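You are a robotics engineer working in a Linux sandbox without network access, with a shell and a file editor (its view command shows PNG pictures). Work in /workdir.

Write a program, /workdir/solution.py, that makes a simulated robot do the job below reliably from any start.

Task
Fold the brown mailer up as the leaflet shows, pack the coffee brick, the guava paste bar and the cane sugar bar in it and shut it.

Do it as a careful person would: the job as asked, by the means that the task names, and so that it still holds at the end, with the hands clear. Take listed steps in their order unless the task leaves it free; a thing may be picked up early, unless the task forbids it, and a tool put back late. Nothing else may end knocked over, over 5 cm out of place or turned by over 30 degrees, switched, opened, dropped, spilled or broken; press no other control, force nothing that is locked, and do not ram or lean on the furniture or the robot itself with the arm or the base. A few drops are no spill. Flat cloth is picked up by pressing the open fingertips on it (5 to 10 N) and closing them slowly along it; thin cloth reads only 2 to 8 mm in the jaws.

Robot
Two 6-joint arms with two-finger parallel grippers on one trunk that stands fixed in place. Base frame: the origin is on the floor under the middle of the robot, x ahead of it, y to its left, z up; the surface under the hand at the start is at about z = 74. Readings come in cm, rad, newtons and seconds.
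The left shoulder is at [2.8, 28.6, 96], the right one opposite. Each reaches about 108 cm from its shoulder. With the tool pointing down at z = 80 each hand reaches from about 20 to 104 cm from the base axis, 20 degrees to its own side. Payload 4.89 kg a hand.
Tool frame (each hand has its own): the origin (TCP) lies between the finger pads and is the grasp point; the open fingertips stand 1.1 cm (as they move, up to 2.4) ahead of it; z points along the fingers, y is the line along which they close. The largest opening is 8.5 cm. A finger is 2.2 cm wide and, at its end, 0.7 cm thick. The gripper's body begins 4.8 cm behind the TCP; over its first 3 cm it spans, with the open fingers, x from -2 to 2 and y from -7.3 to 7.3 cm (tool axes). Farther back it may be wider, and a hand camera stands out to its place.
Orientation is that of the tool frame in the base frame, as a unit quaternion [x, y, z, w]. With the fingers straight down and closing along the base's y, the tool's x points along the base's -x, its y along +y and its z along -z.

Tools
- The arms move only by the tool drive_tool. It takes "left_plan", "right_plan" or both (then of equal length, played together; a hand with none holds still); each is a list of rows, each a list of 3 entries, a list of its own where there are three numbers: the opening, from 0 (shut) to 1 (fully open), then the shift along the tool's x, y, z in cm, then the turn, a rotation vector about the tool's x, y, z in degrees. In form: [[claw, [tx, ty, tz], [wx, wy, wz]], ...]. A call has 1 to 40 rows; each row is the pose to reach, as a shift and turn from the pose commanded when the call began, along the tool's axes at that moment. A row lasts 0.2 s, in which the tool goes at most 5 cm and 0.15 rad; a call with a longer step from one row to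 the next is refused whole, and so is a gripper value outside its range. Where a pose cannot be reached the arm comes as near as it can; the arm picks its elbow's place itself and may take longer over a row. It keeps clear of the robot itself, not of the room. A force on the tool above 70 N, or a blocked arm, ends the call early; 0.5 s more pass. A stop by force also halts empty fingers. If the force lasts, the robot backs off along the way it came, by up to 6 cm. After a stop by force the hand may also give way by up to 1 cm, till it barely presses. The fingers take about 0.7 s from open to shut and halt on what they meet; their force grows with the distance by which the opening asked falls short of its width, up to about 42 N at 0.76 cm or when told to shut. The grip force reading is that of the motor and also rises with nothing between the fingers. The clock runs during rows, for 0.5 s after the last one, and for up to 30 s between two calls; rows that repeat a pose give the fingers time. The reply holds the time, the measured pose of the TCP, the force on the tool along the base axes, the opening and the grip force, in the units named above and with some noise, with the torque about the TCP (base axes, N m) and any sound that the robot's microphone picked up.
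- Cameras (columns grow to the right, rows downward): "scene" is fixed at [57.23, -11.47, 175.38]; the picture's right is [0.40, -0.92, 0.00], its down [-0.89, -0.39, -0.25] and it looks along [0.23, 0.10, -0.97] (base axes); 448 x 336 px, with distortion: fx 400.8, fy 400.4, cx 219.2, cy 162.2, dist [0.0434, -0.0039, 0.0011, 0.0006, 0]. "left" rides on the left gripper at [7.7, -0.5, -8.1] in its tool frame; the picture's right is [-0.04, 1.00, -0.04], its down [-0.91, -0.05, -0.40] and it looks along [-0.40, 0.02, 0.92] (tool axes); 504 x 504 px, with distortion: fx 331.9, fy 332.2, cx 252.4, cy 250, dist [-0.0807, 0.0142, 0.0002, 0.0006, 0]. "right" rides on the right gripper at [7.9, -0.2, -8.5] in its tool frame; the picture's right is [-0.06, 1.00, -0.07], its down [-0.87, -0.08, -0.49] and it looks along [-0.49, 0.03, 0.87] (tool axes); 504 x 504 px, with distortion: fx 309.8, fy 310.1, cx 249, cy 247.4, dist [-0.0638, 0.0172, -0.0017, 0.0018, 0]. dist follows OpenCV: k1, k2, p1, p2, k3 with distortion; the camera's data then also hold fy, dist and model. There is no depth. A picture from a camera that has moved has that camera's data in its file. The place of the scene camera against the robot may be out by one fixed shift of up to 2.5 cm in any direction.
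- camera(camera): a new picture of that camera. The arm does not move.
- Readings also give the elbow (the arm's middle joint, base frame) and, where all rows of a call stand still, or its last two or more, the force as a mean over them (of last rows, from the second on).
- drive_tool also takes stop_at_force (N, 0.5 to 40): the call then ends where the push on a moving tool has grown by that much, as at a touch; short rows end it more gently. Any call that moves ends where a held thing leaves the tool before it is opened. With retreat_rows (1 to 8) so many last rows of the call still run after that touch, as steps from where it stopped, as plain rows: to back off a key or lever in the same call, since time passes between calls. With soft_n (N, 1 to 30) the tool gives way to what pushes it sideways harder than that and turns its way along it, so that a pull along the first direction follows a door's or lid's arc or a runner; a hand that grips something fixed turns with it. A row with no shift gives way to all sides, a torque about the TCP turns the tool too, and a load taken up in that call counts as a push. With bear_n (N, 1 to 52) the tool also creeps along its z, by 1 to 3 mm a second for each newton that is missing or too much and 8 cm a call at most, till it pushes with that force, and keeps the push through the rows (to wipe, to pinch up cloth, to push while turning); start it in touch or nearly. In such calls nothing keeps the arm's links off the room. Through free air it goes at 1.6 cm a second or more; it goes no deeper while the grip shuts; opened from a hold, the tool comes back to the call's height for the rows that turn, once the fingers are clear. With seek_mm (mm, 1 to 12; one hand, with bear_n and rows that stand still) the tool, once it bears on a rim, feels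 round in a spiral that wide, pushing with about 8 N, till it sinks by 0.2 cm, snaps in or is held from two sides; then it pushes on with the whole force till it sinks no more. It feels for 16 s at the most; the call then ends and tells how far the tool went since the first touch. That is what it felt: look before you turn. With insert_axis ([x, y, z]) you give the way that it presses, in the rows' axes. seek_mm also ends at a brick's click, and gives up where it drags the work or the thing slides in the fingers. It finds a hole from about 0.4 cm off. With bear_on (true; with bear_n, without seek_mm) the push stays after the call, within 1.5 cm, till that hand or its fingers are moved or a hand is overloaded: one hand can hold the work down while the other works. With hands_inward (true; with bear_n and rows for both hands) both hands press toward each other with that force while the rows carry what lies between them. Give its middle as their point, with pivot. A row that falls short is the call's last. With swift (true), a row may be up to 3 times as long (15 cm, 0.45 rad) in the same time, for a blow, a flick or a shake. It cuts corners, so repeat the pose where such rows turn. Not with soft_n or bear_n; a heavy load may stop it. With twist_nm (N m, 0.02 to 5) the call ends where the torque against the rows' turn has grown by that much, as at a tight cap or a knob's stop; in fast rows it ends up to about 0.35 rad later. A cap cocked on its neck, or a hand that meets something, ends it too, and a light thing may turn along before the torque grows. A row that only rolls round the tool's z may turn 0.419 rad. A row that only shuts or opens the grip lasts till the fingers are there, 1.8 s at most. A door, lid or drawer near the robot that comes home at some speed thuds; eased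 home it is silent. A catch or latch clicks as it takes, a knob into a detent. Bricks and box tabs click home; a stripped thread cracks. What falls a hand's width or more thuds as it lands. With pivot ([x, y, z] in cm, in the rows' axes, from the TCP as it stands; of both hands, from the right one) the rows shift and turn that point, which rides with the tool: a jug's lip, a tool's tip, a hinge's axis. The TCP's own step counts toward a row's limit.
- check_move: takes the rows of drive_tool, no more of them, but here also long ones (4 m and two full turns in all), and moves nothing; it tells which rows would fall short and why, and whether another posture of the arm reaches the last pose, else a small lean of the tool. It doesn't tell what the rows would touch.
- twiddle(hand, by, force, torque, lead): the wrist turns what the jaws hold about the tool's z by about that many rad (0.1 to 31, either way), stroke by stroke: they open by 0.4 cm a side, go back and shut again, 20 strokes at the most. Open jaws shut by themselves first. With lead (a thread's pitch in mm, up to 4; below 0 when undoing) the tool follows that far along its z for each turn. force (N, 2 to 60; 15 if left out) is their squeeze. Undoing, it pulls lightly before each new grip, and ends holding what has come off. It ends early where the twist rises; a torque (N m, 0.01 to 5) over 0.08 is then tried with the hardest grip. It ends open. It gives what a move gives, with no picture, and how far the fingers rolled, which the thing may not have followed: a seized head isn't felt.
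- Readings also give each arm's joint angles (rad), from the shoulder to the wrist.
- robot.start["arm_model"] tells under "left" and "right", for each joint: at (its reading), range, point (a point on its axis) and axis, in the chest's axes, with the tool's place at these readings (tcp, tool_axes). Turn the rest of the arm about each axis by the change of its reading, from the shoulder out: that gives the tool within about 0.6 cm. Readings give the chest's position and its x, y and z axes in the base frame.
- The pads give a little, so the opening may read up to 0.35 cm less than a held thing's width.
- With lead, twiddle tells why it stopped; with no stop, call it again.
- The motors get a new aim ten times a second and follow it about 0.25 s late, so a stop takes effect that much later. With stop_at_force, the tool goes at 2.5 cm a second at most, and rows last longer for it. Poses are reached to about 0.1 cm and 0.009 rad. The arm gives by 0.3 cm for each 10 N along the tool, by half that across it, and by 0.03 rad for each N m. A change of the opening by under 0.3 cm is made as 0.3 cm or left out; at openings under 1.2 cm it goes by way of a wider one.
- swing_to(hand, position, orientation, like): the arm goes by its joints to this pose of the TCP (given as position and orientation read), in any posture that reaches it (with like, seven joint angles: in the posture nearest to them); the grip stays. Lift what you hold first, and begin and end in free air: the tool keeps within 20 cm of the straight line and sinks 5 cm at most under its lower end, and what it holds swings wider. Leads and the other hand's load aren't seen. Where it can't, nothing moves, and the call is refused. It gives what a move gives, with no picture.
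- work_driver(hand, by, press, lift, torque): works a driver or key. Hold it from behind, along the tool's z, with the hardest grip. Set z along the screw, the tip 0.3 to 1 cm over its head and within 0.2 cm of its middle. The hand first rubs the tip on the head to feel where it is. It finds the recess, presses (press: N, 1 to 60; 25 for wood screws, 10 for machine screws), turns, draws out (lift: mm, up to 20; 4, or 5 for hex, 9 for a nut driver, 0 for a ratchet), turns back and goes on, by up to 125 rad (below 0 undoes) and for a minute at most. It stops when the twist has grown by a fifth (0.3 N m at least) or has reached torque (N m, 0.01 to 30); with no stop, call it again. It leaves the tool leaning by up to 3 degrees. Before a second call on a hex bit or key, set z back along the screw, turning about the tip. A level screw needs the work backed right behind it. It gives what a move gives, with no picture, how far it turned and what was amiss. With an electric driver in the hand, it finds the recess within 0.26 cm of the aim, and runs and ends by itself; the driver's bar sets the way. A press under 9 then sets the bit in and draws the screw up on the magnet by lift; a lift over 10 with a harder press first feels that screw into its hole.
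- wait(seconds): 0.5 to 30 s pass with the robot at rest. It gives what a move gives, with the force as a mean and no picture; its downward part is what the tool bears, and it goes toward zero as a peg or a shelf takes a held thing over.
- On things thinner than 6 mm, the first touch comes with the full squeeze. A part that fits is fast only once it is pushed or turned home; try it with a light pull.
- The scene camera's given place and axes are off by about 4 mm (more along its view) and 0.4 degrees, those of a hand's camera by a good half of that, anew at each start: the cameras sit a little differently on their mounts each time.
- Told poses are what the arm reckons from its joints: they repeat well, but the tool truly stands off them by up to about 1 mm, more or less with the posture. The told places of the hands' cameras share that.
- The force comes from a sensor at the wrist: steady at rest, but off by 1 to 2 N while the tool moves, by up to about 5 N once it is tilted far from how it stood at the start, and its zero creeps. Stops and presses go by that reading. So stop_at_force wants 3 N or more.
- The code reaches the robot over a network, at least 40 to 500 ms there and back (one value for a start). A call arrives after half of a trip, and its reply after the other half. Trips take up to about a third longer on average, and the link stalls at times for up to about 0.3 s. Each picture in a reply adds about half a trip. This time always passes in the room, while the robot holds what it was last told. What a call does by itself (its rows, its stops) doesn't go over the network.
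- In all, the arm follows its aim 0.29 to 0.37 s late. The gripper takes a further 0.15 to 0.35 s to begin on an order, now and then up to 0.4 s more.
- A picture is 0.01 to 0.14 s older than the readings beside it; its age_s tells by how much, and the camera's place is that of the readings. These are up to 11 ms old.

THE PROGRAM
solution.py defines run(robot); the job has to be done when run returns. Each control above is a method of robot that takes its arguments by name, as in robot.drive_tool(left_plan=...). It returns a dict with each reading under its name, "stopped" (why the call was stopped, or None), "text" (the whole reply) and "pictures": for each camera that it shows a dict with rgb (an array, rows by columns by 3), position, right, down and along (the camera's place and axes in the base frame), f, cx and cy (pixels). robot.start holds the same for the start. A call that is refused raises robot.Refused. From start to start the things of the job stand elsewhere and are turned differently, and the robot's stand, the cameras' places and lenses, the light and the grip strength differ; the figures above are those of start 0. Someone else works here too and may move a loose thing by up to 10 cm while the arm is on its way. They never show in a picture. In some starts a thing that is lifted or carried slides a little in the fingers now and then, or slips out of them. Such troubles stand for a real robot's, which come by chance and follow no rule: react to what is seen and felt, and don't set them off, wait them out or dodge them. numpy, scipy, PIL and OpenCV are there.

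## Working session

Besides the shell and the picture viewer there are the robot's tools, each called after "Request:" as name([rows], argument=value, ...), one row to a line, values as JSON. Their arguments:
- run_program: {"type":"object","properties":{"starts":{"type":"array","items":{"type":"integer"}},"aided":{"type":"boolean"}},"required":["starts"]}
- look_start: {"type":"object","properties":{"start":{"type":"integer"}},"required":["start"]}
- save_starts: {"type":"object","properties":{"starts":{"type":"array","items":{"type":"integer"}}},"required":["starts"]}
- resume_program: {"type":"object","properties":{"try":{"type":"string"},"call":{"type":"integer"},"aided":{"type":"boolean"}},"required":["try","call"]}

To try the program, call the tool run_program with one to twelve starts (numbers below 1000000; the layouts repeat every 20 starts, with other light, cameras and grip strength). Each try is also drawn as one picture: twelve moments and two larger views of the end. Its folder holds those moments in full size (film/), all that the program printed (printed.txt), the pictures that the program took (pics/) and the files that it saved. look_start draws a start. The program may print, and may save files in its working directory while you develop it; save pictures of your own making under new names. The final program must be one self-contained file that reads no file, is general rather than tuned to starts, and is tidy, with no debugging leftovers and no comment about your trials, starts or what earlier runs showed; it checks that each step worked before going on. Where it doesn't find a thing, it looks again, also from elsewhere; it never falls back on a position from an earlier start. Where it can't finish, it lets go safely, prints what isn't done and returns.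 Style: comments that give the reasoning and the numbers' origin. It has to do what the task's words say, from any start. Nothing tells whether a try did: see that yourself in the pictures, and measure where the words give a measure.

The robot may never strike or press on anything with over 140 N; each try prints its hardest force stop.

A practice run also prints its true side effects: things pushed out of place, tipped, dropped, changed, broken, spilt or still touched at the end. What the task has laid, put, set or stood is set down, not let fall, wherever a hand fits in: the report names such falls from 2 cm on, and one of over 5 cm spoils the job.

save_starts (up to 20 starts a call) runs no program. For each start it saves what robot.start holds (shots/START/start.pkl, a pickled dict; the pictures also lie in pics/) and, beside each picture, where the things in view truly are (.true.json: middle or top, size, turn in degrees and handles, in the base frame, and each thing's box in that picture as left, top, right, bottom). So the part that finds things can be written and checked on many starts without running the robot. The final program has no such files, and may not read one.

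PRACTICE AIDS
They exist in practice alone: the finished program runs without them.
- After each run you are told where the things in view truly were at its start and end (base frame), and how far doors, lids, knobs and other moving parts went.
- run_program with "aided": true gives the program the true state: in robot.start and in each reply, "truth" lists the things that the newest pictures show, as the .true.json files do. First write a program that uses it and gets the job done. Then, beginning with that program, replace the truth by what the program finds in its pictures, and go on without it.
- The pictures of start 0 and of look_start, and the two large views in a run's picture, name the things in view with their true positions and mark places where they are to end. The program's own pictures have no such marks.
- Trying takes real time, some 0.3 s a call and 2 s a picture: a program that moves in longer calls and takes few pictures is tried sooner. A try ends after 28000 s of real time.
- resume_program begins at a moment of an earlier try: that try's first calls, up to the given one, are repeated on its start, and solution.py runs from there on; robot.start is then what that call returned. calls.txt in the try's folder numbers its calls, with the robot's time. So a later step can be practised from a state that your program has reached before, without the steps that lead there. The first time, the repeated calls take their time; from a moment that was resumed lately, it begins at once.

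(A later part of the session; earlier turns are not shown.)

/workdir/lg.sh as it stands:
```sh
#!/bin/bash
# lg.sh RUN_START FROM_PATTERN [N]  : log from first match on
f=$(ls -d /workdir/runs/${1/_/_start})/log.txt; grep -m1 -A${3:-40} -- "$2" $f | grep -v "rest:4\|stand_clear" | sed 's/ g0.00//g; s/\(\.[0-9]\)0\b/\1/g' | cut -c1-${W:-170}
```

Request:
run_program(starts=[100,109,107,104,111,113,119,106], aided=true)

```text
start 100: the program ran to its end; ended at 231 s after 98 calls; force stops 0; side effects: none; picture: runs/040_start100/film.png
truly, at the start (base frame, cm): brown mailer middle [72.2, 4.4, 74.2], turned 93.0 degrees; coffee brick middle [97.2, -25.0, 75.1], turned 153.0 degrees; brown mailer inside top [71.8, 4.3, 74.3], turned 93.0 degrees; guava paste bar middle [61.5, 27.2, 74.9], turned 163.0 degrees; cane sugar bar middle [83.2, -28.2, 74.9], turned 148.0 degrees; brown mailer right lid wing middle [55.0, 14.1, 74.2], turned to 0.0 degrees (shut 90.0, open 0.0); brown mailer right back ear middle [63.4, 15.2, 74.2], turned to 0.0 degrees (shut 90.0, open 0.0); brown mailer lid middle [55.5, 3.5, 74.2], turned to -0.0 degrees (shut 90.0, open 0.0); brown mailer tuck flap middle [47.7, 3.1, 74.2], turned to -0.0 degrees (shut 90.0, open 0.0); brown mailer back wall middle [63.8, 3.9, 74.2], turned to -0.0 degrees (shut 90.0, open 0.0); brown mailer right outer wall middle [71.5, 16.9, 74.2], turned to -0.0 degrees (shut 90.0, open 0.0); brown mailer right wall top middle [71.3, 20.5, 74.2], turned to -0.0 degrees (shut 90.0, open 0.0); brown mailer right inner wall middle [71.2, 24.0, 74.2], turned to -0.0 degrees (shut 90.0, open 0.0); brown mailer left lid wing middle [56.1, -7.1, 74.2], turned to 0.0 degrees (shut 90.0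, open 0.0); brown mailer right front ear middle [79.8, 16.0, 74.2], turned to -0.0 degrees (shut 90.0, open 0.0); brown mailer left back ear middle [64.5, -7.3, 74.2], turned to 0.0 degrees (shut 90.0, open 0.0)
truly, at the end (base frame, cm): brown mailer middle [80.5, 5.0, 74.2], turned -69.0 degrees; coffee brick middle [97.2, -25.0, 75.1], turned 153.0 degrees; brown mailer inside top [80.9, 5.2, 74.3], turned -69.0 degrees; guava paste bar middle [61.5, 27.2, 74.9], turned 163.0 degrees; cane sugar bar middle [83.2, -28.2, 74.9], turned 148.0 degrees; brown mailer front wall middle [73.5, 2.4, 76.4], turned to 42.3 degrees (shut 90.0, open 0.0); brown mailer left front ear middle [69.6, 12.9, 76.3], turned to -1.1 degrees (shut 90.0, open 0.0); brown mailer left outer wall middle [76.1, 16.8, 74.2], turned to 0.0 degrees (shut 90.0, open 0.0); brown mailer back wall middle [85.3, 6.8, 77.5], turned to 90.3 degrees (shut 90.0, open 0.0); brown mailer lid middle [85.3, 6.8, 85.7], turned to -0.3 degrees (shut 90.0, open 0.0); brown mailer left lid wing middle [81.6, 16.7, 85.7], turned to 0.0 degrees (shut 90.0, open 0.0); brown mailer left wall top middle [74.9, 20.2, 74.2], turned to 0.2 degrees (shut 90.0, open 0.0); brown mailer right front ear middle [77.5, -8.1, 76.3], turned to 0.0 degrees (shut 90.0, open 0.0); brown mailer left inner wall middle [73.6, 23.4, 74.2], turned to 0.2 degrees (shut 90.0, open 0.0); brown mailer tuck flap middle [85.4, 6.8, 93.6], turned to -1.0 degrees (shut 90.0, open 0.0); brown mailer right outer wall middle [84.9, -6.8, 74.2], turned to 0.3 degrees (shut 90.0, open 0.0)
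truly, parts that move: brown mailer right lid wing turns from 90 (shut) to 0 (open) degrees: 0 at the start, 0 to 0 on the way, 0 at the end; brown mailer right back ear turns from 90 (shut) to 0 (open) degrees: 0 at the start, -77.1 to 0 on the way, -44.2 at the end; brown mailer lid turns from 90 (shut) to 0 (open) degrees: -0 at the start, -1.2 to 7.5 on the way, -0.3 at the end; brown mailer tuck flap turns from 90 (shut) to 0 (open) degrees: -0 at the start, -7.6 to 0.5 on the way, -1 at the end; brown mailer back wall turns from 90 (shut) to 0 (open) degrees: -0 at the start, -0 to 162.1 on the way, 90.3 at the end; brown mailer right outer wall turns from 90 (shut) to 0 (open) degrees: -0 at the start, -0 to 0.3 on the way, 0.3 at the end; brown mailer right wall top turns from 90 (shut) to 0 (open) degrees: -0 at the start, -0 to 0.3 on the way, 0.3 at the end; brown mailer right inner wall turns from 90 (shut) to 0 (open) degrees: -0 at the start, -0 to 0.3 on the way, 0.3 at the end
FAIL fold_ear right back the fingers did not get hold of the front wall

start 109: the program ran to its end; ended at 279 s after 116 calls; force stops 0; side effects: none; picture: runs/040_start109/film.png
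truly, at the start (base frame, cm): brown mailer middle [81.4, 0.7, 74.4], turned 93.0 degrees; coffee brick middle [69.6, 25.2, 75.3], turned 1.0 degrees; brown mailer inside top [81.0, 0.7, 74.6], turned 93.0 degrees; guava paste bar middle [58.0, -24.5, 75.1], turned -131.0 degrees; cane sugar bar middle [72.5, -31.5, 75.1], turned -17.0 degrees; brown mailer right lid wing middle [64.3, 10.4, 74.4], turned to 0.0 degrees (shut 90.0, open 0.0); brown mailer right back ear middle [72.6, 11.5, 74.4], turned to 0.0 degrees (shut 90.0, open 0.0); brown mailer right inner wall middle [80.4, 20.3, 74.4], turned to -0.0 degrees (shut 90.0, open 0.0); brown mailer right wall top middle [80.6, 16.8, 74.4], turned to -0.0 degrees (shut 90.0, open 0.0); brown mailer right outer wall middle [80.8, 13.3, 74.4], turned to -0.0 degrees (shut 90.0, open 0.0); brown mailer left lid wing middle [65.4, -10.7, 74.4], turned to 0.0 degrees (shut 90.0, open 0.0); brown mailer lid middle [64.8, -0.2, 74.4], turned to -0.0 degrees (shut 90.0, open 0.0); brown mailer back wall middle [73.0, 0.2, 74.4], turned to -0.0 degrees (shut 90.0, open 0.0); brown mailer tuck flap middle [57.0, -0.6, 74.4], turned to -0.0 degrees (shut 90.0, open 0.0); brown mailer right front ear middle [89.1, 12.4, 74.4], turned to -0.0 degrees (shut 90.0, open 0.0); brown mailer left back ear middle [73.8, -11.0, 74.4], turned to 0.0 degrees (shut 90.0, open 0.0)
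truly, at the end (base frame, cm): brown mailer middle [78.0, 0.5, 74.4], turned -95.0 degrees; coffee brick middle [67.7, 25.7, 75.3], turned -8.0 degrees; brown mailer inside top [78.4, 0.4, 74.6], turned -95.0 degrees; guava paste bar middle [58.0, -24.5, 75.1], turned -131.0 degrees; cane sugar bar middle [72.5, -31.5, 75.1], turned -17.0 degrees; brown mailer front wall middle [69.6, 1.2, 74.4], turned to 0.0 degrees (shut 90.0, open 0.0); brown mailer left front ear middle [70.7, 12.4, 74.5], turned to 1.3 degrees (shut 90.0, open 0.0); brown mailer left outer wall middle [79.0, 13.0, 74.4], turned to 0.1 degrees (shut 90.0, open 0.0); brown mailer back wall middle [83.1, 0.1, 77.7], turned to 90.4 degrees (shut 90.0, open 0.0); brown mailer lid middle [83.1, 0.1, 85.9], turned to -0.3 degrees (shut 90.0, open 0.0); brown mailer left lid wing middle [83.9, 10.6, 85.9], turned to 0.0 degrees (shut 90.0, open 0.0); brown mailer left wall top middle [79.3, 16.6, 74.4], turned to -0.3 degrees (shut 90.0, open 0.0); brown mailer right lid wing middle [82.2, -10.5, 85.9], turned to 0.0 degrees (shut 90.0, open 0.0); brown mailer right front ear middle [68.8, -10.1, 74.4], turned to 0.5 degrees (shut 90.0, open 0.0); brown mailer left inner wall middle [79.6, 20.1, 74.4], turned to 0.3 degrees (shut 90.0, open 0.0); brown mailer right inner wall middle [76.4, -19.1, 74.4], turned to 0.2 degrees (shut 90.0, open 0.0)
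truly, parts that move: brown mailer right lid wing turns from 90 (shut) to 0 (open) degrees: 0 at the start, 0 to 0 on the way, 0 at the end; brown mailer right back ear turns from 90 (shut) to 0 (open) degrees: 0 at the start, -77.1 to 0 on the way, -44.2 at the end; brown mailer right inner wall turns from 90 (shut) to 0 (open) degrees: -0 at the start, -0 to 0.2 on the way, 0.2 at the end; brown mailer right wall top turns from 90 (shut) to 0 (open) degrees: -0 at the start, -0.2 to -0 on the way, -0.2 at the end; brown mailer right outer wall turns from 90 (shut) to 0 (open) degrees: -0 at the start, -0 to 0.1 on the way, 0 at the end; brown mailer left lid wing turns from 90 (shut) to 0 (open) degrees: 0 at the start, 0 to 0 on the way, 0 at the end; brown mailer lid turns from 90 (shut) to 0 (open) degrees: -0 at the start, -0.3 to 7.7 on the way, -0.3 at the end; brown mailer back wall turns from 90 (shut) to 0 (open) degrees: -0 at the start, -0 to 162.1 on the way, 90.4 at the end
FAIL fold_ear right back the fingers did not get hold of the front wall

start 107: the program ran to its end; ended at 245 s after 99 calls; force stops 0; side effects: none; picture: runs/040_start107/film.png
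truly, at the start (base frame, cm): brown mailer middle [69.3, -12.8, 74.4], turned 112.0 degrees; coffee brick middle [89.9, -47.7, 75.3], turned -64.0 degrees; brown mailer inside top [68.9, -12.9, 74.6], turned 112.0 degrees; guava paste bar middle [69.5, 18.1, 75.1], turned 46.0 degrees; cane sugar bar middle [58.9, -51.1, 75.1], turned -28.0 degrees; brown mailer left lid wing middle [57.9, -28.8, 74.4], turned to 0.0 degrees (shut 90.0, open 0.0); brown mailer left inner wall middle [76.7, -31.0, 74.4], turned to -0.0 degrees (shut 90.0, open 0.0); brown mailer left back ear middle [65.9, -26.3, 74.4], turned to 0.0 degrees (shut 90.0, open 0.0); brown mailer left wall top middle [75.4, -27.8, 74.4], turned to -0.0 degrees (shut 90.0, open 0.0); brown mailer right inner wall middle [61.8, 5.5, 74.4], turned to 0.0 degrees (shut 90.0, open 0.0); brown mailer right wall top middle [63.2, 2.2, 74.4], turned to 0.0 degrees (shut 90.0, open 0.0); brown mailer left outer wall middle [74.0, -24.4, 74.4], turned to -0.0 degrees (shut 90.0, open 0.0); brown mailer right outer wall middle [64.5, -1.1, 74.4], turned to -0.0 degrees (shut 90.0, open 0.0); brown mailer right back ear middle [57.4, -5.5, 74.4], turned to 0.0 degrees (shut 90.0, open 0.0); brown mailer right lid wing middle [49.9, -9.2, 74.4], turned to -0.0 degrees (shut 90.0, open 0.0); brown mailer right front ear middle [72.7, 0.8, 74.4], turned to -0.0 degrees (shut 90.0, open 0.0)
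truly, at the end (base frame, cm): brown mailer middle [77.6, -13.1, 74.4], turned -111.0 degrees; coffee brick middle [89.9, -47.7, 75.3], turned -64.0 degrees; brown mailer inside top [78.0, -13.2, 74.6], turned -111.0 degrees; guava paste bar middle [69.5, 18.1, 75.1], turned 46.0 degrees; cane sugar bar middle [58.9, -51.1, 75.1], turned -28.0 degrees; brown mailer front wall middle [70.6, -10.3, 76.6], turned to 41.9 degrees (shut 90.0, open 0.0); brown mailer left front ear middle [74.8, 0.1, 76.5], turned to 1.3 degrees (shut 90.0, open 0.0); brown mailer back wall middle [82.3, -14.9, 77.7], turned to 92.3 degrees (shut 90.0, open 0.0); brown mailer left outer wall middle [82.2, -1.3, 74.5], turned to 0.6 degrees (shut 90.0, open 0.0); brown mailer lid middle [82.0, -14.8, 85.9], turned to -0.4 degrees (shut 90.0, open 0.0); brown mailer left lid wing middle [85.9, -4.9, 85.9], turned to 0.0 degrees (shut 90.0, open 0.0); brown mailer left wall top middle [83.5, 2.0, 74.5], turned to -0.0 degrees (shut 90.0, open 0.0); brown mailer right lid wing middle [78.2, -24.6, 85.9], turned to 0.0 degrees (shut 90.0, open 0.0); brown mailer right front ear middle [66.5, -20.8, 76.5], turned to -1.1 degrees (shut 90.0, open 0.0); brown mailer left inner wall middle [84.8, 5.3, 74.6], turned to 0.5 degrees (shut 90.0, open 0.0); brown mailer right inner wall middle [70.5, -31.4, 74.4], turned to 0.0 degrees (shut 90.0, open 0.0)
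truly, parts that move: brown mailer left lid wing turns from 90 (shut) to 0 (open) degrees: 0 at the start, 0 to 0 on the way, 0 at the end; brown mailer left inner wall turns from 90 (shut) to 0 (open) degrees: -0 at the start, -0 to 0.5 on the way, 0.5 at the end; brown mailer left back ear turns from 90 (shut) to 0 (open) degrees: 0 at the start, -77.7 to 0 on the way, -44.5 at the end; brown mailer left wall top turns from 90 (shut) to 0 (open) degrees: -0 at the start, -0.3 to -0 on the way, -0 at the end; brown mailer right inner wall turns from 90 (shut) to 0 (open) degrees: 0 at the start, -0.2 to 8.6 on the way, 0 at the end; brown mailer right wall top turns from 90 (shut) to 0 (open) degrees: 0 at the start, -0.8 to 8 on the way, -0.1 at the end; brown mailer left outer wall turns from 90 (shut) to 0 (open) degrees: -0 at the start, -0 to 0.6 on the way, 0.6 at the end; brown mailer right outer wall turns from 90 (shut) to 0 (open) degrees: -0 at the start, -1.1 to 8.7 on the way, 0 at the end
FAIL fold_ear right back the fingers did not get hold of the front wall

start 104: the program ran to its end; ended at 137 s after 62 calls; force stops 0; side effects: gift box left inner is still touched; picture: runs/040_start104/film.png
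truly, at the start (base frame, cm): brown mailer middle [54.1, -19.0, 73.9], turned -92.0 degrees; coffee brick middle [50.5, 23.8, 74.8], turned -108.0 degrees; brown mailer inside top [54.5, -19.0, 74.1], turned -92.0 degrees; guava paste bar middle [62.2, -39.2, 74.6], turned 117.0 degrees; cane sugar bar middle [49.9, -49.6, 74.6], turned -132.0 degrees; brown mailer left inner wall middle [54.8, 0.6, 73.9], turned to -0.0 degrees (shut 90.0, open 0.0); brown mailer left wall top middle [54.7, -2.9, 73.9], turned to -0.0 degrees (shut 90.0, open 0.0); brown mailer right inner wall middle [53.4, -38.7, 73.9], turned to -0.0 degrees (shut 90.0, open 0.0); brown mailer left outer wall middle [54.6, -6.4, 73.9], turned to -0.0 degrees (shut 90.0, open 0.0); brown mailer right wall top middle [53.5, -35.2, 73.9], turned to -0.0 degrees (shut 90.0, open 0.0); brown mailer left back ear middle [62.8, -8.1, 73.9], turned to 0.0 degrees (shut 90.0, open 0.0); brown mailer left front ear middle [46.3, -7.5, 73.9], turned to -0.0 degrees (shut 90.0, open 0.0); brown mailer right back ear middle [62.0, -30.6, 73.9], turned to 0.0 degrees (shut 90.0, open 0.0); brown mailer right outer wall middle [53.7, -31.6, 73.9], turned to -0.0 degrees (shut 90.0, open 0.0); brown mailer right lid wing middle [70.3, -30.2, 73.9], turned to 0.0 degrees (shut 90.0, open 0.0); brown mailer left lid wing middle [71.1, -9.1, 73.9], turned to 0.0 degrees (shut 90.0, open 0.0)
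truly, at the end (base frame, cm): brown mailer middle [55.3, -19.1, 73.9], turned -94.0 degrees; coffee brick middle [50.5, 23.8, 74.8], turned -108.0 degrees; brown mailer inside top [55.7, -19.1, 74.1], turned -94.0 degrees; guava paste bar middle [62.2, -39.3, 74.6], turned 117.0 degrees; cane sugar bar middle [49.9, -49.6, 74.6], turned -132.0 degrees; brown mailer left inner wall middle [56.8, 0.5, 73.9], turned to 0.1 degrees (shut 90.0, open 0.0); brown mailer left wall top middle [56.6, -3.0, 73.9], turned to -0.1 degrees (shut 90.0, open 0.0); brown mailer left outer wall middle [56.3, -6.5, 73.9], turned to -0.0 degrees (shut 90.0, open 0.0); brown mailer left front ear middle [49.1, -7.3, 76.3], turned to -0.0 degrees (shut 90.0, open 0.0); brown mailer left back ear middle [64.4, -8.5, 74.0], turned to 1.1 degrees (shut 90.0, open 0.0); brown mailer right inner wall middle [53.9, -38.7, 74.0], turned to 0.0 degrees (shut 90.0, open 0.0); brown mailer right wall top middle [54.1, -35.2, 74.0], turned to 0.0 degrees (shut 90.0, open 0.0); brown mailer front wall middle [48.2, -18.6, 76.4], turned to 50.5 degrees (shut 90.0, open 0.0); brown mailer left lid wing middle [72.7, -9.8, 74.0], turned to 1.3 degrees (shut 90.0, open 0.0); brown mailer right outer wall middle [54.4, -31.7, 73.9], turned to 0.3 degrees (shut 90.0, open 0.0); brown mailer back wall middle [63.7, -19.7, 73.9], turned to 0.0 degrees (shut 90.0, open 0.0)
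truly, parts that move: brown mailer left inner wall turns from 90 (shut) to 0 (open) degrees: -0 at the start, -0 to 0.4 on the way, 0.1 at the end; brown mailer left wall top turns from 90 (shut) to 0 (open) degrees: -0 at the start, -0.1 to 0.6 on the way, -0.1 at the end; brown mailer right inner wall turns from 90 (shut) to 0 (open) degrees: -0 at the start, -0 to -0 on the way, 0 at the end; brown mailer left outer wall turns from 90 (shut) to 0 (open) degrees: -0 at the start, -0 to 1.8 on the way, -0 at the end; brown mailer right wall top turns from 90 (shut) to 0 (open) degrees: -0 at the start, -0 to -0 on the way, 0 at the end; brown mailer left back ear turns from 90 (shut) to 0 (open) degrees: 0 at the start, 0 to 1.2 on the way, 1.1 at the end; brown mailer left front ear turns from 90 (shut) to 0 (open) degrees: -0 at the start, -0 to -0 on the way, -0 at the end; brown mailer right back ear turns from 90 (shut) to 0 (open) degrees: 0 at the start, 0 to 0.7 on the way, 0.7 at the end
FAIL raise_back the back wall does not stand

start 111: the program ran to its end; ended at 55 s after 32 calls; force stops 0; side effects: gift box is still touched; picture: runs/040_start111/film.png
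truly, at the start (base frame, cm): brown mailer middle [61.2, 0.7, 73.6], turned -112.0 degrees; coffee brick middle [45.6, -24.4, 74.5], turned 71.0 degrees; brown mailer inside top [61.5, 0.6, 73.8], turned -112.0 degrees; guava paste bar middle [77.0, -30.1, 74.4], turned -72.0 degrees; cane sugar bar middle [59.8, 21.3, 74.4], turned -35.0 degrees; brown mailer left inner wall middle [68.6, 18.9, 73.6], turned to -0.0 degrees (shut 90.0, open 0.0); brown mailer left wall top middle [67.3, 15.7, 73.6], turned to -0.0 degrees (shut 90.0, open 0.0); brown mailer left outer wall middle [65.9, 12.4, 73.6], turned to -0.0 degrees (shut 90.0, open 0.0); brown mailer left front ear middle [57.8, 14.2, 73.6], turned to -0.0 degrees (shut 90.0, open 0.0); brown mailer left back ear middle [73.0, 8.0, 73.6], turned to 0.0 degrees (shut 90.0, open 0.0); brown mailer left lid wing middle [80.5, 4.2, 73.6], turned to 0.0 degrees (shut 90.0, open 0.0); brown mailer right inner wall middle [53.7, -17.5, 73.6], turned to -0.0 degrees (shut 90.0, open 0.0); brown mailer front wall middle [53.4, 3.9, 73.6], turned to 0.0 degrees (shut 90.0, open 0.0); brown mailer back wall middle [69.0, -2.5, 73.6], turned to -0.0 degrees (shut 90.0, open 0.0); brown mailer right wall top middle [55.1, -14.3, 73.6], turned to -0.0 degrees (shut 90.0, open 0.0); brown mailer right back ear middle [64.6, -12.8, 73.6], turned to 0.0 degrees (shut 90.0, open 0.0)
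truly, at the end (base frame, cm): brown mailer middle [61.2, 0.7, 73.6], turned -112.0 degrees; coffee brick middle [45.6, -24.4, 74.5], turned 71.0 degrees; brown mailer inside top [61.6, 0.5, 73.8], turned -112.0 degrees; guava paste bar middle [77.0, -30.1, 74.4], turned -72.0 degrees; cane sugar bar middle [59.8, 21.3, 74.4], turned -35.0 degrees; brown mailer back wall middle [69.0, -2.5, 73.6], turned to 0.0 degrees (shut 90.0, open 0.0); brown mailer front wall middle [53.5, 3.9, 73.8], turned to 3.4 degrees (shut 90.0, open 0.0); brown mailer right outer wall middle [56.4, -11.0, 73.6], turned to 0.1 degrees (shut 90.0, open 0.0); brown mailer right back ear middle [64.6, -12.8, 73.6], turned to 0.0 degrees (shut 90.0, open 0.0); brown mailer right front ear middle [49.3, -6.6, 73.8], turned to 0.0 degrees (shut 90.0, open 0.0); brown mailer left front ear middle [57.8, 14.2, 73.8], turned to 0.0 degrees (shut 90.0, open 0.0); brown mailer left outer wall middle [66.0, 12.4, 73.6], turned to 0.1 degrees (shut 90.0, open 0.0); brown mailer right wall top middle [55.1, -14.3, 73.7], turned to 0.0 degrees (shut 90.0, open 0.0); brown mailer left back ear middle [73.1, 8.0, 73.6], turned to 0.0 degrees (shut 90.0, open 0.0); brown mailer lid middle [76.6, -5.6, 73.6], turned to -0.0 degrees (shut 90.0, open 0.0); brown mailer right lid wing middle [72.6, -15.4, 73.6], turned to 0.0 degrees (shut 90.0, open 0.0)
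truly, parts that move: brown mailer left inner wall turns from 90 (shut) to 0 (open) degrees: -0 at the start, -0 to -0 on the way, -0 at the end; brown mailer left wall top turns from 90 (shut) to 0 (open) degrees: -0 at the start, -0 to -0 on the way, -0 at the end; brown mailer left outer wall turns from 90 (shut) to 0 (open) degrees: -0 at the start, -0 to 0.1 on the way, 0.1 at the end; brown mailer left front ear turns from 90 (shut) to 0 (open) degrees: -0 at the start, -0 to -0 on the way, 0 at the end; brown mailer left back ear turns from 90 (shut) to 0 (open) degrees: 0 at the start, 0 to 0 on the way, 0 at the end; brown mailer left lid wing turns from 90 (shut) to 0 (open) degrees: 0 at the start, 0 to 0 on the way, 0 at the end; brown mailer right inner wall turns from 90 (shut) to 0 (open) degrees: -0 at the start, -0 to -0 on the way, -0 at the end; brown mailer front wall turns from 90 (shut) to 0 (open) degrees: 0 at the start, 0 to 3.4 on the way, 3.4 at the end
FAIL crease_front the front wall did not come up

start 113: the program ran to its end; ended at 260 s after 124 calls; force stops 0; side effects: gift box front is still touched; picture: runs/040_start113/film.png
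truly, at the start (base frame, cm): brown mailer middle [69.3, -15.3, 75.0], turned -135.0 degrees; coffee brick middle [67.4, 29.0, 75.8], turned 5.0 degrees; brown mailer inside top [69.6, -15.6, 75.2], turned -135.0 degrees; guava paste bar middle [65.6, -46.4, 75.7], turned 117.0 degrees; cane sugar bar middle [58.0, -38.6, 75.7], turned -169.0 degrees; brown mailer right inner wall middle [55.4, -29.2, 75.0], turned to -0.0 degrees (shut 90.0, open 0.0); brown mailer right wall top middle [57.9, -26.8, 75.0], turned to -0.0 degrees (shut 90.0, open 0.0); brown mailer right outer wall middle [60.4, -24.2, 75.0], turned to -0.0 degrees (shut 90.0, open 0.0); brown mailer right front ear middle [55.5, -17.5, 75.0], turned to -0.0 degrees (shut 90.0, open 0.0); brown mailer right back ear middle [67.2, -29.1, 75.0], turned to 0.0 degrees (shut 90.0, open 0.0); brown mailer left front ear middle [71.4, -1.5, 75.0], turned to -0.0 degrees (shut 90.0, open 0.0); brown mailer right lid wing middle [73.6, -34.5, 75.0], turned to 0.0 degrees (shut 90.0, open 0.0); brown mailer front wall middle [63.4, -9.4, 75.0], turned to 0.0 degrees (shut 90.0, open 0.0); brown mailer back wall middle [75.3, -21.2, 75.0], turned to -0.0 degrees (shut 90.0, open 0.0); brown mailer left outer wall middle [78.2, -6.4, 75.0], turned to -0.0 degrees (shut 90.0, open 0.0); brown mailer left wall top middle [80.7, -3.8, 75.0], turned to -0.0 degrees (shut 90.0, open 0.0)
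truly, at the end (base frame, cm): brown mailer middle [70.5, -14.7, 75.0], turned -90.0 degrees; coffee brick middle [67.4, 29.0, 75.8], turned 5.0 degrees; brown mailer inside top [70.9, -14.7, 75.2], turned -90.0 degrees; guava paste bar middle [65.6, -46.4, 75.7], turned 117.0 degrees; cane sugar bar middle [58.0, -38.6, 75.7], turned -169.0 degrees; brown mailer front wall middle [65.4, -14.6, 78.3], turned to 89.9 degrees (shut 90.0, open 0.0); brown mailer left front ear middle [64.3, -3.7, 78.1], turned to -31.7 degrees (shut 90.0, open 0.0); brown mailer back wall middle [75.6, -14.7, 78.3], turned to 90.5 degrees (shut 90.0, open 0.0); brown mailer left outer wall middle [70.6, -2.1, 75.0], turned to 0.2 degrees (shut 90.0, open 0.0); brown mailer lid middle [75.6, -14.7, 86.5], turned to -0.1 degrees (shut 90.0, open 0.0); brown mailer left lid wing middle [75.6, -4.1, 86.5], turned to 1.0 degrees (shut 90.0, open 0.0); brown mailer right front ear middle [64.1, -25.5, 78.1], turned to -31.7 degrees (shut 90.0, open 0.0); brown mailer left wall top middle [70.6, 1.5, 75.0], turned to -0.4 degrees (shut 90.0, open 0.0); brown mailer right lid wing middle [75.5, -25.3, 86.5], turned to 0.0 degrees (shut 90.0, open 0.0); brown mailer right back ear middle [73.8, -25.1, 78.1], turned to 52.4 degrees (shut 90.0, open 0.0); brown mailer right inner wall middle [70.4, -34.3, 75.1], turned to 0.3 degrees (shut 90.0, open 0.0)
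truly, parts that move: brown mailer right inner wall turns from 90 (shut) to 0 (open) degrees: -0 at the start, -0 to 0.4 on the way, 0.3 at the end; brown mailer right wall top turns from 90 (shut) to 0 (open) degrees: -0 at the start, -0.3 to -0 on the way, -0 at the end; brown mailer right outer wall turns from 90 (shut) to 0 (open) degrees: -0 at the start, -0 to -0 on the way, 0 at the end; brown mailer right front ear turns from 90 (shut) to 0 (open) degrees: -0 at the start, -57.6 to -0 on the way, -31.7 at the end; brown mailer right back ear turns from 90 (shut) to 0 (open) degrees: 0 at the start, -77.5 to 95.6 on the way, 52.4 at the end; brown mailer left front ear turns from 90 (shut) to 0 (open) degrees: -0 at the start, -57.6 to -0 on the way, -31.7 at the end; brown mailer right lid wing turns from 90 (shut) to 0 (open) degrees: 0 at the start, 0 to 0 on the way, 0 at the end; brown mailer front wall turns from 90 (shut) to 0 (open) degrees: 0 at the start, 0 to 156.3 on the way, 89.9 at the end
FAIL fold_ear right back a back ear did not stay in

start 119: the program ran to its end; ended at 281 s after 123 calls; force stops 1, the hardest at 78 N; side effects: gift box front is still touched; gift box left back ear is still touched; picture: runs/040_start119/film.png
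truly, at the start (base frame, cm): brown mailer middle [75.8, 18.9, 74.9], turned -96.0 degrees; coffee brick middle [88.6, -4.7, 75.8], turned 141.0 degrees; brown mailer inside top [76.2, 18.9, 75.1], turned -96.0 degrees; guava paste bar middle [62.2, 34.1, 75.6], turned -173.0 degrees; cane sugar bar middle [97.8, -8.7, 75.7], turned -23.0 degrees; brown mailer left front ear middle [68.7, 31.0, 74.9], turned to -0.0 degrees (shut 90.0, open 0.0); brown mailer left inner wall middle [77.8, 38.5, 74.9], turned to -0.0 degrees (shut 90.0, open 0.0); brown mailer left wall top middle [77.4, 35.0, 74.9], turned to -0.0 degrees (shut 90.0, open 0.0); brown mailer left outer wall middle [77.1, 31.5, 74.9], turned to -0.0 degrees (shut 90.0, open 0.0); brown mailer right inner wall middle [73.8, -0.6, 74.9], turned to -0.0 degrees (shut 90.0, open 0.0); brown mailer right wall top middle [74.2, 2.8, 74.9], turned to -0.0 degrees (shut 90.0, open 0.0); brown mailer front wall middle [67.5, 19.8, 74.9], turned to 0.0 degrees (shut 90.0, open 0.0); brown mailer right front ear middle [66.4, 8.6, 74.9], turned to -0.0 degrees (shut 90.0, open 0.0); brown mailer right outer wall middle [74.5, 6.4, 74.9], turned to -0.0 degrees (shut 90.0, open 0.0); brown mailer left back ear middle [85.1, 29.3, 74.9], turned to 0.0 degrees (shut 90.0, open 0.0); brown mailer right back ear middle [82.9, 6.9, 74.9], turned to 0.0 degrees (shut 90.0, open 0.0)
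truly, at the end (base frame, cm): brown mailer middle [69.4, 19.1, 75.3], turned -83.0 degrees; coffee brick middle [88.6, -4.7, 75.8], turned 141.0 degrees; brown mailer inside top [69.8, 19.2, 75.4], turned -83.0 degrees; guava paste bar middle [58.5, 34.6, 75.6], turned 177.0 degrees; cane sugar bar middle [97.8, -8.7, 75.7], turned -23.0 degrees; brown mailer front wall middle [64.2, 18.6, 78.5], turned to 89.4 degrees (shut 90.0, open 0.0); brown mailer left back ear middle [74.5, 31.2, 77.6], turned to 5.1 degrees (shut 90.0, open 0.0); brown mailer left lid wing middle [73.5, 30.6, 84.2], turned to -6.4 degrees (shut 90.0, open 0.0); brown mailer right front ear middle [67.7, 9.8, 78.7], turned to 87.3 degrees (shut 90.0, open 0.0); brown mailer left wall top middle [67.3, 35.2, 74.9], turned to 0.2 degrees (shut 90.0, open 0.0); brown mailer left outer wall middle [67.8, 31.6, 74.9], turned to 2.0 degrees (shut 90.0, open 0.0); brown mailer left inner wall middle [66.8, 38.6, 75.0], turned to 0.3 degrees (shut 90.0, open 0.0); brown mailer lid middle [74.7, 20.1, 84.5], turned to 74.2 degrees (shut 90.0, open 0.0); brown mailer right outer wall middle [71.0, 6.6, 75.7], turned to -0.2 degrees (shut 90.0, open 0.0); brown mailer back wall middle [76.2, 20.1, 78.0], turned to 57.3 degrees (shut 90.0, open 0.0); brown mailer tuck flap middle [70.5, 19.8, 90.9], turned to -23.8 degrees (shut 90.0, open 0.0)
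truly, parts that move: brown mailer left front ear turns from 90 (shut) to 0 (open) degrees: -0 at the start, -54.3 to 8.9 on the way, -29.7 at the end; brown mailer left inner wall turns from 90 (shut) to 0 (open) degrees: -0 at the start, -0 to 4.2 on the way, 0.3 at the end; brown mailer left wall top turns from 90 (shut) to 0 (open) degrees: -0 at the start, -0.2 to 6.4 on the way, 0.2 at the end; brown mailer left outer wall turns from 90 (shut) to 0 (open) degrees: -0 at the start, -0.6 to 3 on the way, 2 at the end; brown mailer right inner wall turns from 90 (shut) to 0 (open) degrees: -0 at the start, -0.1 to 0.4 on the way, 0.3 at the end; brown mailer right wall top turns from 90 (shut) to 0 (open) degrees: -0 at the start, -0.3 to -0 on the way, -0.3 at the end; brown mailer front wall turns from 90 (shut) to 0 (open) degrees: 0 at the start, 0 to 155.3 on the way, 89.4 at the end; brown mailer right front ear turns from 90 (shut) to 0 (open) degrees: -0 at the start, -54.3 to 166.6 on the way, 87.3 at the end
FAIL fold_ear left back stopped in row 17 (left hand): the force on the tool passed its limit at 78 N (t

start 106: the program ran to its end; ended at 122 s after 60 calls; force stops 0; side effects: gift box right inner is still touched; picture: runs/040_start106/film.png
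truly, at the start (base frame, cm): brown mailer middle [61.7, -0.2, 73.5], turned -78.0 degrees; coffee brick middle [64.4, 25.0, 74.3], turned -16.0 degrees; brown mailer inside top [62.1, -0.1, 73.6], turned -78.0 degrees; guava paste bar middle [59.0, -25.7, 74.2], turned 158.0 degrees; cane sugar bar middle [73.2, -22.0, 74.2], turned 93.0 degrees; brown mailer left inner wall middle [57.5, 19.0, 73.5], turned to -0.0 degrees (shut 90.0, open 0.0); brown mailer left wall top middle [58.2, 15.6, 73.5], turned to -0.0 degrees (shut 90.0, open 0.0); brown mailer left outer wall middle [59.0, 12.1, 73.5], turned to -0.0 degrees (shut 90.0, open 0.0); brown mailer left front ear middle [51.2, 9.0, 73.5], turned to -0.0 degrees (shut 90.0, open 0.0); brown mailer left back ear middle [67.3, 12.6, 73.5], turned to 0.0 degrees (shut 90.0, open 0.0); brown mailer right inner wall middle [65.9, -19.4, 73.5], turned to -0.0 degrees (shut 90.0, open 0.0); brown mailer left lid wing middle [75.6, 13.7, 73.5], turned to 0.0 degrees (shut 90.0, open 0.0); brown mailer right wall top middle [65.2, -16.0, 73.5], turned to -0.0 degrees (shut 90.0, open 0.0); brown mailer front wall middle [53.5, -2.0, 73.5], turned to 0.0 degrees (shut 90.0, open 0.0); brown mailer back wall middle [69.9, 1.6, 73.5], turned to -0.0 degrees (shut 90.0, open 0.0); brown mailer right outer wall middle [64.4, -12.5, 73.5], turned to -0.0 degrees (shut 90.0, open 0.0)
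truly, at the end (base frame, cm): brown mailer middle [62.7, -0.6, 73.5], turned -80.0 degrees; coffee brick middle [64.4, 25.1, 74.3], turned -16.0 degrees; brown mailer inside top [63.1, -0.5, 73.7], turned -80.0 degrees; guava paste bar middle [59.0, -25.7, 74.2], turned 158.0 degrees; cane sugar bar middle [73.3, -22.0, 74.2], turned 93.0 degrees; brown mailer right wall top middle [65.5, -16.6, 73.5], turned to -0.1 degrees (shut 90.0, open 0.0); brown mailer right inner wall middle [66.1, -20.0, 73.5], turned to 0.4 degrees (shut 90.0, open 0.0); brown mailer right outer wall middle [64.9, -13.0, 73.5], turned to -0.3 degrees (shut 90.0, open 0.0); brown mailer right front ear middle [57.6, -12.9, 75.9], turned to -0.0 degrees (shut 90.0, open 0.0); brown mailer right back ear middle [72.8, -10.3, 73.6], turned to 1.3 degrees (shut 90.0, open 0.0); brown mailer left inner wall middle [59.4, 18.8, 73.5], turned to 0.0 degrees (shut 90.0, open 0.0); brown mailer right lid wing middle [80.9, -8.2, 73.5], turned to 1.3 degrees (shut 90.0, open 0.0); brown mailer left wall top middle [60.0, 15.3, 73.5], turned to -0.0 degrees (shut 90.0, open 0.0); brown mailer front wall middle [55.6, -1.8, 76.0], turned to 50.4 degrees (shut 90.0, open 0.0); brown mailer back wall middle [71.0, 0.8, 73.5], turned to -0.3 degrees (shut 90.0, open 0.0); brown mailer left outer wall middle [60.6, 11.8, 73.5], turned to -0.1 degrees (shut 90.0, open 0.0)
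truly, parts that move: brown mailer left inner wall turns from 90 (shut) to 0 (open) degrees: -0 at the start, -0 to -0 on the way, 0 at the end; brown mailer left wall top turns from 90 (shut) to 0 (open) degrees: -0 at the start, -0 to -0 on the way, -0 at the end; brown mailer left outer wall turns from 90 (shut) to 0 (open) degrees: -0 at the start, -0.1 to -0 on the way, -0.1 at the end; brown mailer left front ear turns from 90 (shut) to 0 (open) degrees: -0 at the start, -0 to -0 on the way, -0 at the end; brown mailer left back ear turns from 90 (shut) to 0 (open) degrees: 0 at the start, 0 to 0 on the way, -0 at the end; brown mailer right inner wall turns from 90 (shut) to 0 (open) degrees: -0 at the start, -0 to 3.7 on the way, 0.4 at the end; brown mailer left lid wing turns from 90 (shut) to 0 (open) degrees: 0 at the start, 0 to 0 on the way, 0 at the end; brown mailer right wall top turns from 90 (shut) to 0 (open) degrees: -0 at the start, -0.1 to 6.6 on the way, -0.1 at the end
FAIL raise_back the back wall does not stand
```

```bash
cd /workdir
./lg.sh 040_104 "reach_under_lid" 17; echo; ./lg.sh 040_113 "reach_under_lid" 38; echo; ./lg.sh 040_111 "hold_base" 18
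```

```text
  33 reach_under_lid:4 l 3.45 -8.01 2.76 F0 0 0 g8.51
  34 reach_under_lid:6 l 3.48 -5.22 2.78 F-1 1 0 g0.34 front=88
  35 pinch_card:1 l 3.48 -5.24 2.78 F-1 2 0 g0.34
  36 leave_press:1 r -0.07 0.35 3.01 F0 -1 -1
  37 leave_press:3 (l 3.49 -5.24 2.78 F1 -1 3 g0.3 r 21.94 2.1 15.06 F0 -1 -1
  38 reach_under_lid:11 l 3.49 -5.24 2.78 F0 0 2 g0.3
  39 reach_under_lid:14 l 4.57 -5.2 5.34 F0 0 0 g0.3 r 11.47 21.3 9.87 F0 -1 -2 g8.47 front=83 back=2 M -0.8 -0.1 y0 t9
  40 reach_under_lid:15 r 3.49 24.26 5.87 F0 -1 -1 g8.47
  41 reach_under_lid:16 l 3.51 -5.17 2.76 F1 0 1 g0.27 front=89
  42 leave_sprung_front:2 l 15.98 -4.94 11.98 F0 0 -1 g8.51 front=50 back=0 M 0.1 1.3 y-2 t0
  43 hold_flap:3 l 17.65 0.02 3.96 F0 0 0 g7.71
  44 hold_flap:4 l 17.64 0.02 1.02 F0 0 0 g7.71
  45 hold_flap:6 l 17.58 0.27 0.44 F-1 2 25 g8.13
 L 48 raise_back:7 d 0.1 1.3 -0.0 yaw -2.3 tilt 0 back=0
  49 raise_back:17 r 5.44 -2.42 13.08 F1 0 0
  50 raise_back:19 r -0.02 1.67 4.26 F1 0 0
  51 overbend:14 r -0.02 1.49 3.8 F1 0 0
  52 overbend:14 r -0.01 1.16 3.28 F1 0 0

  32 reach_under_lid:4 l 3.43 -7.96 2.79 F0 1 1 g8.37
  33 reach_under_lid:6 l 3.49 -5.19 2.84 F1 1 1 g0.28 front=90
  34 pinch_card:1 l 3.5 -5.2 2.83 F2 2 2 g0.28
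  35 leave_press:1 r -0.08 0.32 2.66 F-1 1 0
  36 leave_press:3 r 21.95 2.1 15.05 F-1 0 1
  37 reach_under_lid:11 l 3.5 -5.2 2.84 F0 0 4 g0.28
  38 reach_under_lid:14 l 4.64 -5.16 5.47 F-1 1 4 g0.28 r 11.54 21.21 9.86 F0 0 1 g8.51 outer-=3 top-=7 M -0.6 0.0 y0 t14
  39 reach_under_lid:15 r 3.57 24.2 5.87 F-1 -1 1 g8.51 inner-=4
  40 reach_under_lid:16 l 3.5 -5.16 2.88 F0 0 4 g0.31 front=92 back=5 lid=3 outer-=1 top-=1 inner-=1 M -0.1 0.0 y1 t2
  41 leave_sprung_front:2 l 15.98 -5.01 11.99 F-1 1 0 g8.51 back=2 M -0.5 1.1 y2 t3
  42 hold_flap:3 l 17.67 -0.05 4.05 F0 1 0 g7.64
  43 hold_flap:4 l 17.67 -0.06 1.03 F0 0 2 g7.64
  44 hold_flap:6 l 17.68 -0.01 0.58 F-4 -2 24 g7.95 back=5 M -0.5 1.1 y2 t1
 L 47 raise_back:7 d -0.5 1.1 0.3 yaw 2.2 tilt 1 back=5 lid=4
  48 raise_back:17 r 5.45 -2.45 13.06 F0 1 1 lid=7
  49 raise_back:19 r -0.06 1.77 4.39 F-1 2 2 front=50 back=130 lid=1
  50 overbend:14 r 0.0 1.55 3.93 F1 2 3 back=135
  51 overbend:14 r -0.03 1.34 3.7 F1 3 8 back=138 bear+=-3 bear-=-3
  52 overbend:14 r -0.03 1.14 3.43 F2 3 14 back=141 bear+=-7 bear-=-7
  53 overbend:14 r -0.03 0.94 3.17 F3 6 18 back=144 bear+=-15 bear-=-15
  54 overbend:14 r -0.03 0.79 2.94 F6 7 23 back=147 bear+=-22 bear-=-22
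  55 overbend:14 r -0.05 0.65 2.7 F4 11 29 back=150 bear+=-29 bear-=-29
  56 overbend:14 r -0.05 0.52 2.48 F5 13 32 back=153 bear+=-38 bear-=-38
  58 raise_back:21 r 22.0 2.03 15.07 F-1 0 1 back=100 bear+=-44 bear-=-44 M -0.0 -0.3 y-1 t0
 L 61 raise_back:25 d -0.0 -0.3 -0.0 yaw -1.1 tilt 0 front=44 back=100 bear+=-44 bear-=-44
STEP 61 turn_round t=132
  62 leave_press:1 l 17.21 -0.46 2.0 F-1 0 1 g7.64 !! LEFT
  63 leave_press:1 l 17.2 -0.45 3.92 F0 1 0 g7.64
  64 leave_press:3 l 17.18 -13.82 14.92 F0 2 0
 L 68 turn_round:7 d 0.0 0.0 -0.0 yaw 0.4 tilt 0
 G coffee brick [-30.35 -32.66   0.94] 5.0 [8.2, 5.1, 1.9]
 G guava paste bar [25.58 17.93  0.84] 117.0 [7.5, 4.3, 1.7]
 G cane sugar bar [25.15  7.05  0.84] -169.0 [6.8, 4.2, 1.7]
  72 grip_lid:2 r 0.19 1.76 25.3 F0 1 0 g8.51 front=44
  73 grip_lid:3 r 0.08 5.11 19.6 F0 0 0 g8.51
  74 pinch_card:1 r 0.02 5.09 19.57 F0 0 0 g0.28 back=90
  75 turn_round:20 r 0.05 5.09 24.02 F-1 1 -2 g0.28 back=83 M 0.0 -1.2 y-0 t4
  76 turn_round:23 r -3.45 3.59 24.09 F0 0 -1 g0.28 M 1.0 -0.9 y44 t4

  14 hold_base:4 r 0.01 0.95 4.0 F-1 1 4
  15 hold_base:5 r 0.01 0.98 1.53 F-2 1 4
  16 hold_base:7 r -0.0 0.87 1.03 F-2 8 39
height 0.06
  17 crease_front:10 l -0.11 -13.32 2.55 F0 1 0 g7.28
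  18 crease_front:11 l -0.03 -13.31 0.34 F0 0 0 g7.28
  19 nestle:12 l -0.07 -13.27 0.11 F0 1 0 g7.28
  20 nestle:12 l -0.06 -13.29 -0.01 F0 1 2 g7.28
  21 nestle:12 l -0.05 -12.95 0.0 F0 -2 2 g7.28
  22 nestle:12 l -0.07 -12.8 -0.01 F0 -9 3 g7.28
  23 nestle:12 l -0.07 -12.8 -0.01 F-1 -9 4 g7.28
  24 nestle:12 l -0.08 -12.79 -0.01 F0 -13 4 g7.28
  25 crease_front:23 l -0.07 -8.42 4.44 F0 5 1 g7.15 front=3
  26 crease_front:24 l 2.98 -12.02 10.04 F0 4 1 g7.15
 L 29 crease_front:25 d 0.0 0.0 -0.1 yaw 0.4 tilt 0 front=3
FAIL the front wall did not come up
 L 32 ? d 0.0 0.0 -0.1 yaw 0.0 tilt 0
```

```bash
cd /workdir && ./lg.sh 040_113 "STEP.*raise_front" 38 | cut -c1-130; echo; ./lg.sh 040_119 "STEP.*fold_ear" 40 | grep -v "hold_front:1\|pinch"; echo; ./lg.sh 040_100 "STEP.*raise_front" 20
```

```text
STEP 84 raise_front t=175
  86 hold_flap:3 r 17.49 -0.06 4.09 F0 0 1 g7.67
  87 hold_flap:4 r 17.54 -0.06 1.04 F0 0 0 g7.67
  88 hold_flap:6 r 17.51 0.04 0.57 F-3 -2 24 g7.95
 L 91 raise_front:22 d 0.0 0.0 -0.0 yaw 0.0 tilt 0 back=90
  92 raise_front:23 l 0.12 -15.15 3.37 F0 0 -2 g7.25
  93 raise_front:24 l 0.01 -2.32 4.28 F0 -3 1 g7.25 front=131 M 0.0 0.4 y-1 t0
  94 overbend:14 l -0.01 -2.03 3.94 F0 -2 4 g7.28 front=136
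  95 overbend:14 l -0.04 -1.78 3.67 F1 -4 8 g7.36 front=139 fear+=-4 fear-=-4
  96 overbend:14 l -0.1 -1.56 3.4 F1 -8 13 g7.45 front=142 fear+=-9 fear-=-9
  97 overbend:14 l -0.1 -1.38 3.13 F1 -9 17 g7.48 front=146 fear+=-17 fear-=-17
  98 overbend:14 l -0.11 -1.21 2.93 F1 -12 19 g7.56 front=148 fear+=-24 fear-=-24
  100 raise_front:26 l 0.04 -2.42 4.22 F0 -1 0 g7.25 front=131 fear+=-32 fear-=-32 !! LEFT
  101 raise_front:26 l 21.9 2.01 14.95 F-1 1 0 front=94
  102 leave_press:1 r 17.61 -0.07 2.0 F0 0 0 g8.51 !! LEFT
  103 leave_press:1 r 17.56 0.06 3.88 F0 1 0 g7.73
  104 leave_press:3 r 22.03 2.1 14.93 F0 0 0
 L 108 raise_front:30 d 0.0 0.4 -0.0 yaw -0.6 tilt 0 fear-=-32
STEP 108 fold_ear right back t=234
 L 111 hold_front:8 d 0.0 0.0 -0.0 yaw 0.0 tilt 0
  112 hold_front:11 l 4.57 -5.54 8.1 F-1 0 0 g4.2
  113 hold_front:13 l 3.53 -5.15 3.01 F0 0 0 g4.2
  114 pinch_card:1 l 3.61 -5.19 3.06 F0 0 0 g0.28 front=90
  115 hold_front:16 l 3.6 -5.17 3.06 F0 -1 6 g0.28
  116 fold_ear:13 r 13.9 10.18 3.87 F1 1 0
  117 fold_ear:14 (l 4.28 -5.21 2.71 F20 -6 5 g0.64 r 6.34 3.34 1.88 F24 3 10 front=92 back=93 bear+=96 M -2.4 0.3 y11 t0
  118 fold_ear:15 (l 3.58 -5.15 2.71 F-1 0 3 g0.28 r 22.08 1.95 15.01 F1 1 0 front=90 back=90 bear+=52 M -0.8 -0.0 y1 t0
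 L 121 fold_ear:16 d -0.8 -0.0 -0.0 yaw 0.1 tilt 0 front=90 back=90 lid=-0 fear+=-32 bear+=52
FAIL a back ear did not stay in
 L 124 ? d 0.0 0.0 -0.0 yaw 0.0 tilt 0

STEP 90 fold_ear right back t=214
 L 93 hold_front:8 d 0.0 0.0 -0.2 yaw 0.0 tilt 0
  98 fold_ear:13 r 14.0 10.19 3.94 F0 -1 0
  99 fold_ear:14 r 5.44 3.2 1.35 F0 -1 0 back=40 lid=83 bear+=38
  100 fold_ear:15 r 21.98 1.96 15.01 F-1 -1 0
 L 103 fold_ear:16 d -0.1 -0.0 -0.2 yaw 0.6 tilt 0 front=90 back=40 lid=83 tuck=-23
STEP 103 fold_ear right front t=239
  104 fold_ear:13 r 13.98 -10.15 4.03 F0 -1 1
  105 fold_ear:14 r 5.49 -2.93 1.24 F0 0 1 fear+=167
  106 fold_ear:15 r 22.0 1.97 15.03 F-1 -1 0 fear+=87
 L 109 fold_ear:16 d -0.0 0.1 -0.2 yaw 0.4 tilt 0 back=40 fear+=87
STEP 109 fold_ear left back t=253
  110 leave_front:2 l 3.5 -5.22 2.66 F0 -1 0 g2.16
  111 leave_front:3 l 22.11 -0.29 15.05 F0 -2 1
 L 114 hold_front:8 d 0.0 0.0 -0.2 yaw -0.4 tilt 0 bear+=39
  119 fold_ear:13 l 13.93 10.08 3.92 F-1 -2 1
  120 fold_ear:14 l 13.47 3.79 4.83 F2 1 5 (r 4.3 -5.8 2.86 F2 -4 1 g0.76 back=57 lid=74 bear-=5 M 1.0 -1.4 y14 t2 !! stopped in row 17 (left hand): the force on the tool
FAIL stopped in row 17 (left hand): the force on the tool passed its limit at 78 N (the readings are from after the stop); the commanded pose is now the measured one
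 L 123 ? d 0.9 -1.3 0.2 yaw 13.7 tilt 2 back=57 lid=74 bear-=5

STEP 58 raise_front t=136
  60 grip_lid:2 l 0.13 5.87 25.56 F0 1 0 g8.51
  61 grip_lid:3 l 0.07 5.13 19.53 F0 1 0 g8.51
  62 pinch_card:1 l 0.05 5.12 19.53 F0 1 0 g0.29
  63 raise_front:14 l 0.11 5.14 24.01 F0 0 0 g0.29 back=82 M -0.1 -1.1 y0 t4
  64 raise_front:15 r 0.06 -15.05 3.58 F0 -1 0 g7.24
  65 raise_front:16 r 0.01 -10.26 1.25 F0 -2 -1 g7.24 back=90 lid=-1 tuck=-8 M 0.0 1.1 y0 t5
  66 raise_front:17 l 0.03 5.13 19.56 F1 1 1 g0.29 back=104 tuck=-3 M 0.0 1.0 y0 t11
  67 leave_lid:1 l 0.03 5.14 19.53 F0 0 0 g8.47 back=96
  68 leave_lid:2 l 0.04 5.16 26.54 F0 1 0 g8.47
  69 leave_lid:3 l 21.06 -0.04 26.01 F0 0 0 g8.47
  70 hold_flap:3 l 17.69 0.0 3.99 F2 1 0 g7.59
  71 hold_flap:4 l 17.62 -0.01 1.04 F2 0 0 g7.59
  72 hold_flap:6 l 17.56 0.23 0.33 F-4 2 23 g8.03 front=3 top-=6 inner-=6 M -0.3 1.4 y1 t12
 L 75 raise_front:19 d -0.3 1.4 3.3 yaw 1.0 tilt 12 front=3 back=95 top-=6 inner-=6
  76 raise_front:24 (l 17.37 -0.75 0.39 F0 1 25 g8.01 r 0.07 -2.31 4.33 F3 -4 0 g7.19 front=81 back=90 outer-=9 top-=2 inner-=2 fear-=-8 M -0.1 5.7 y17 t13
  77 overbend:14 r 0.09 -2.0 3.8 F3 -4 1 g7.24 M 0.0 6.0 y18 t11
  78 overbend:14 r 0.16 -1.69 3.28 F3 -4 0 g7.24 front=84 outer-=7 M 0.0 6.3 y18 t8
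  79 overbend:14 r 0.12 -1.41 2.9 F3 -4 1 g7.24
  80 overbend:14 r 0.11 -1.26 2.83 F5 -6 5 g7.28 front=87 top-=-0 M 0.0 6.7 y19 t6
```

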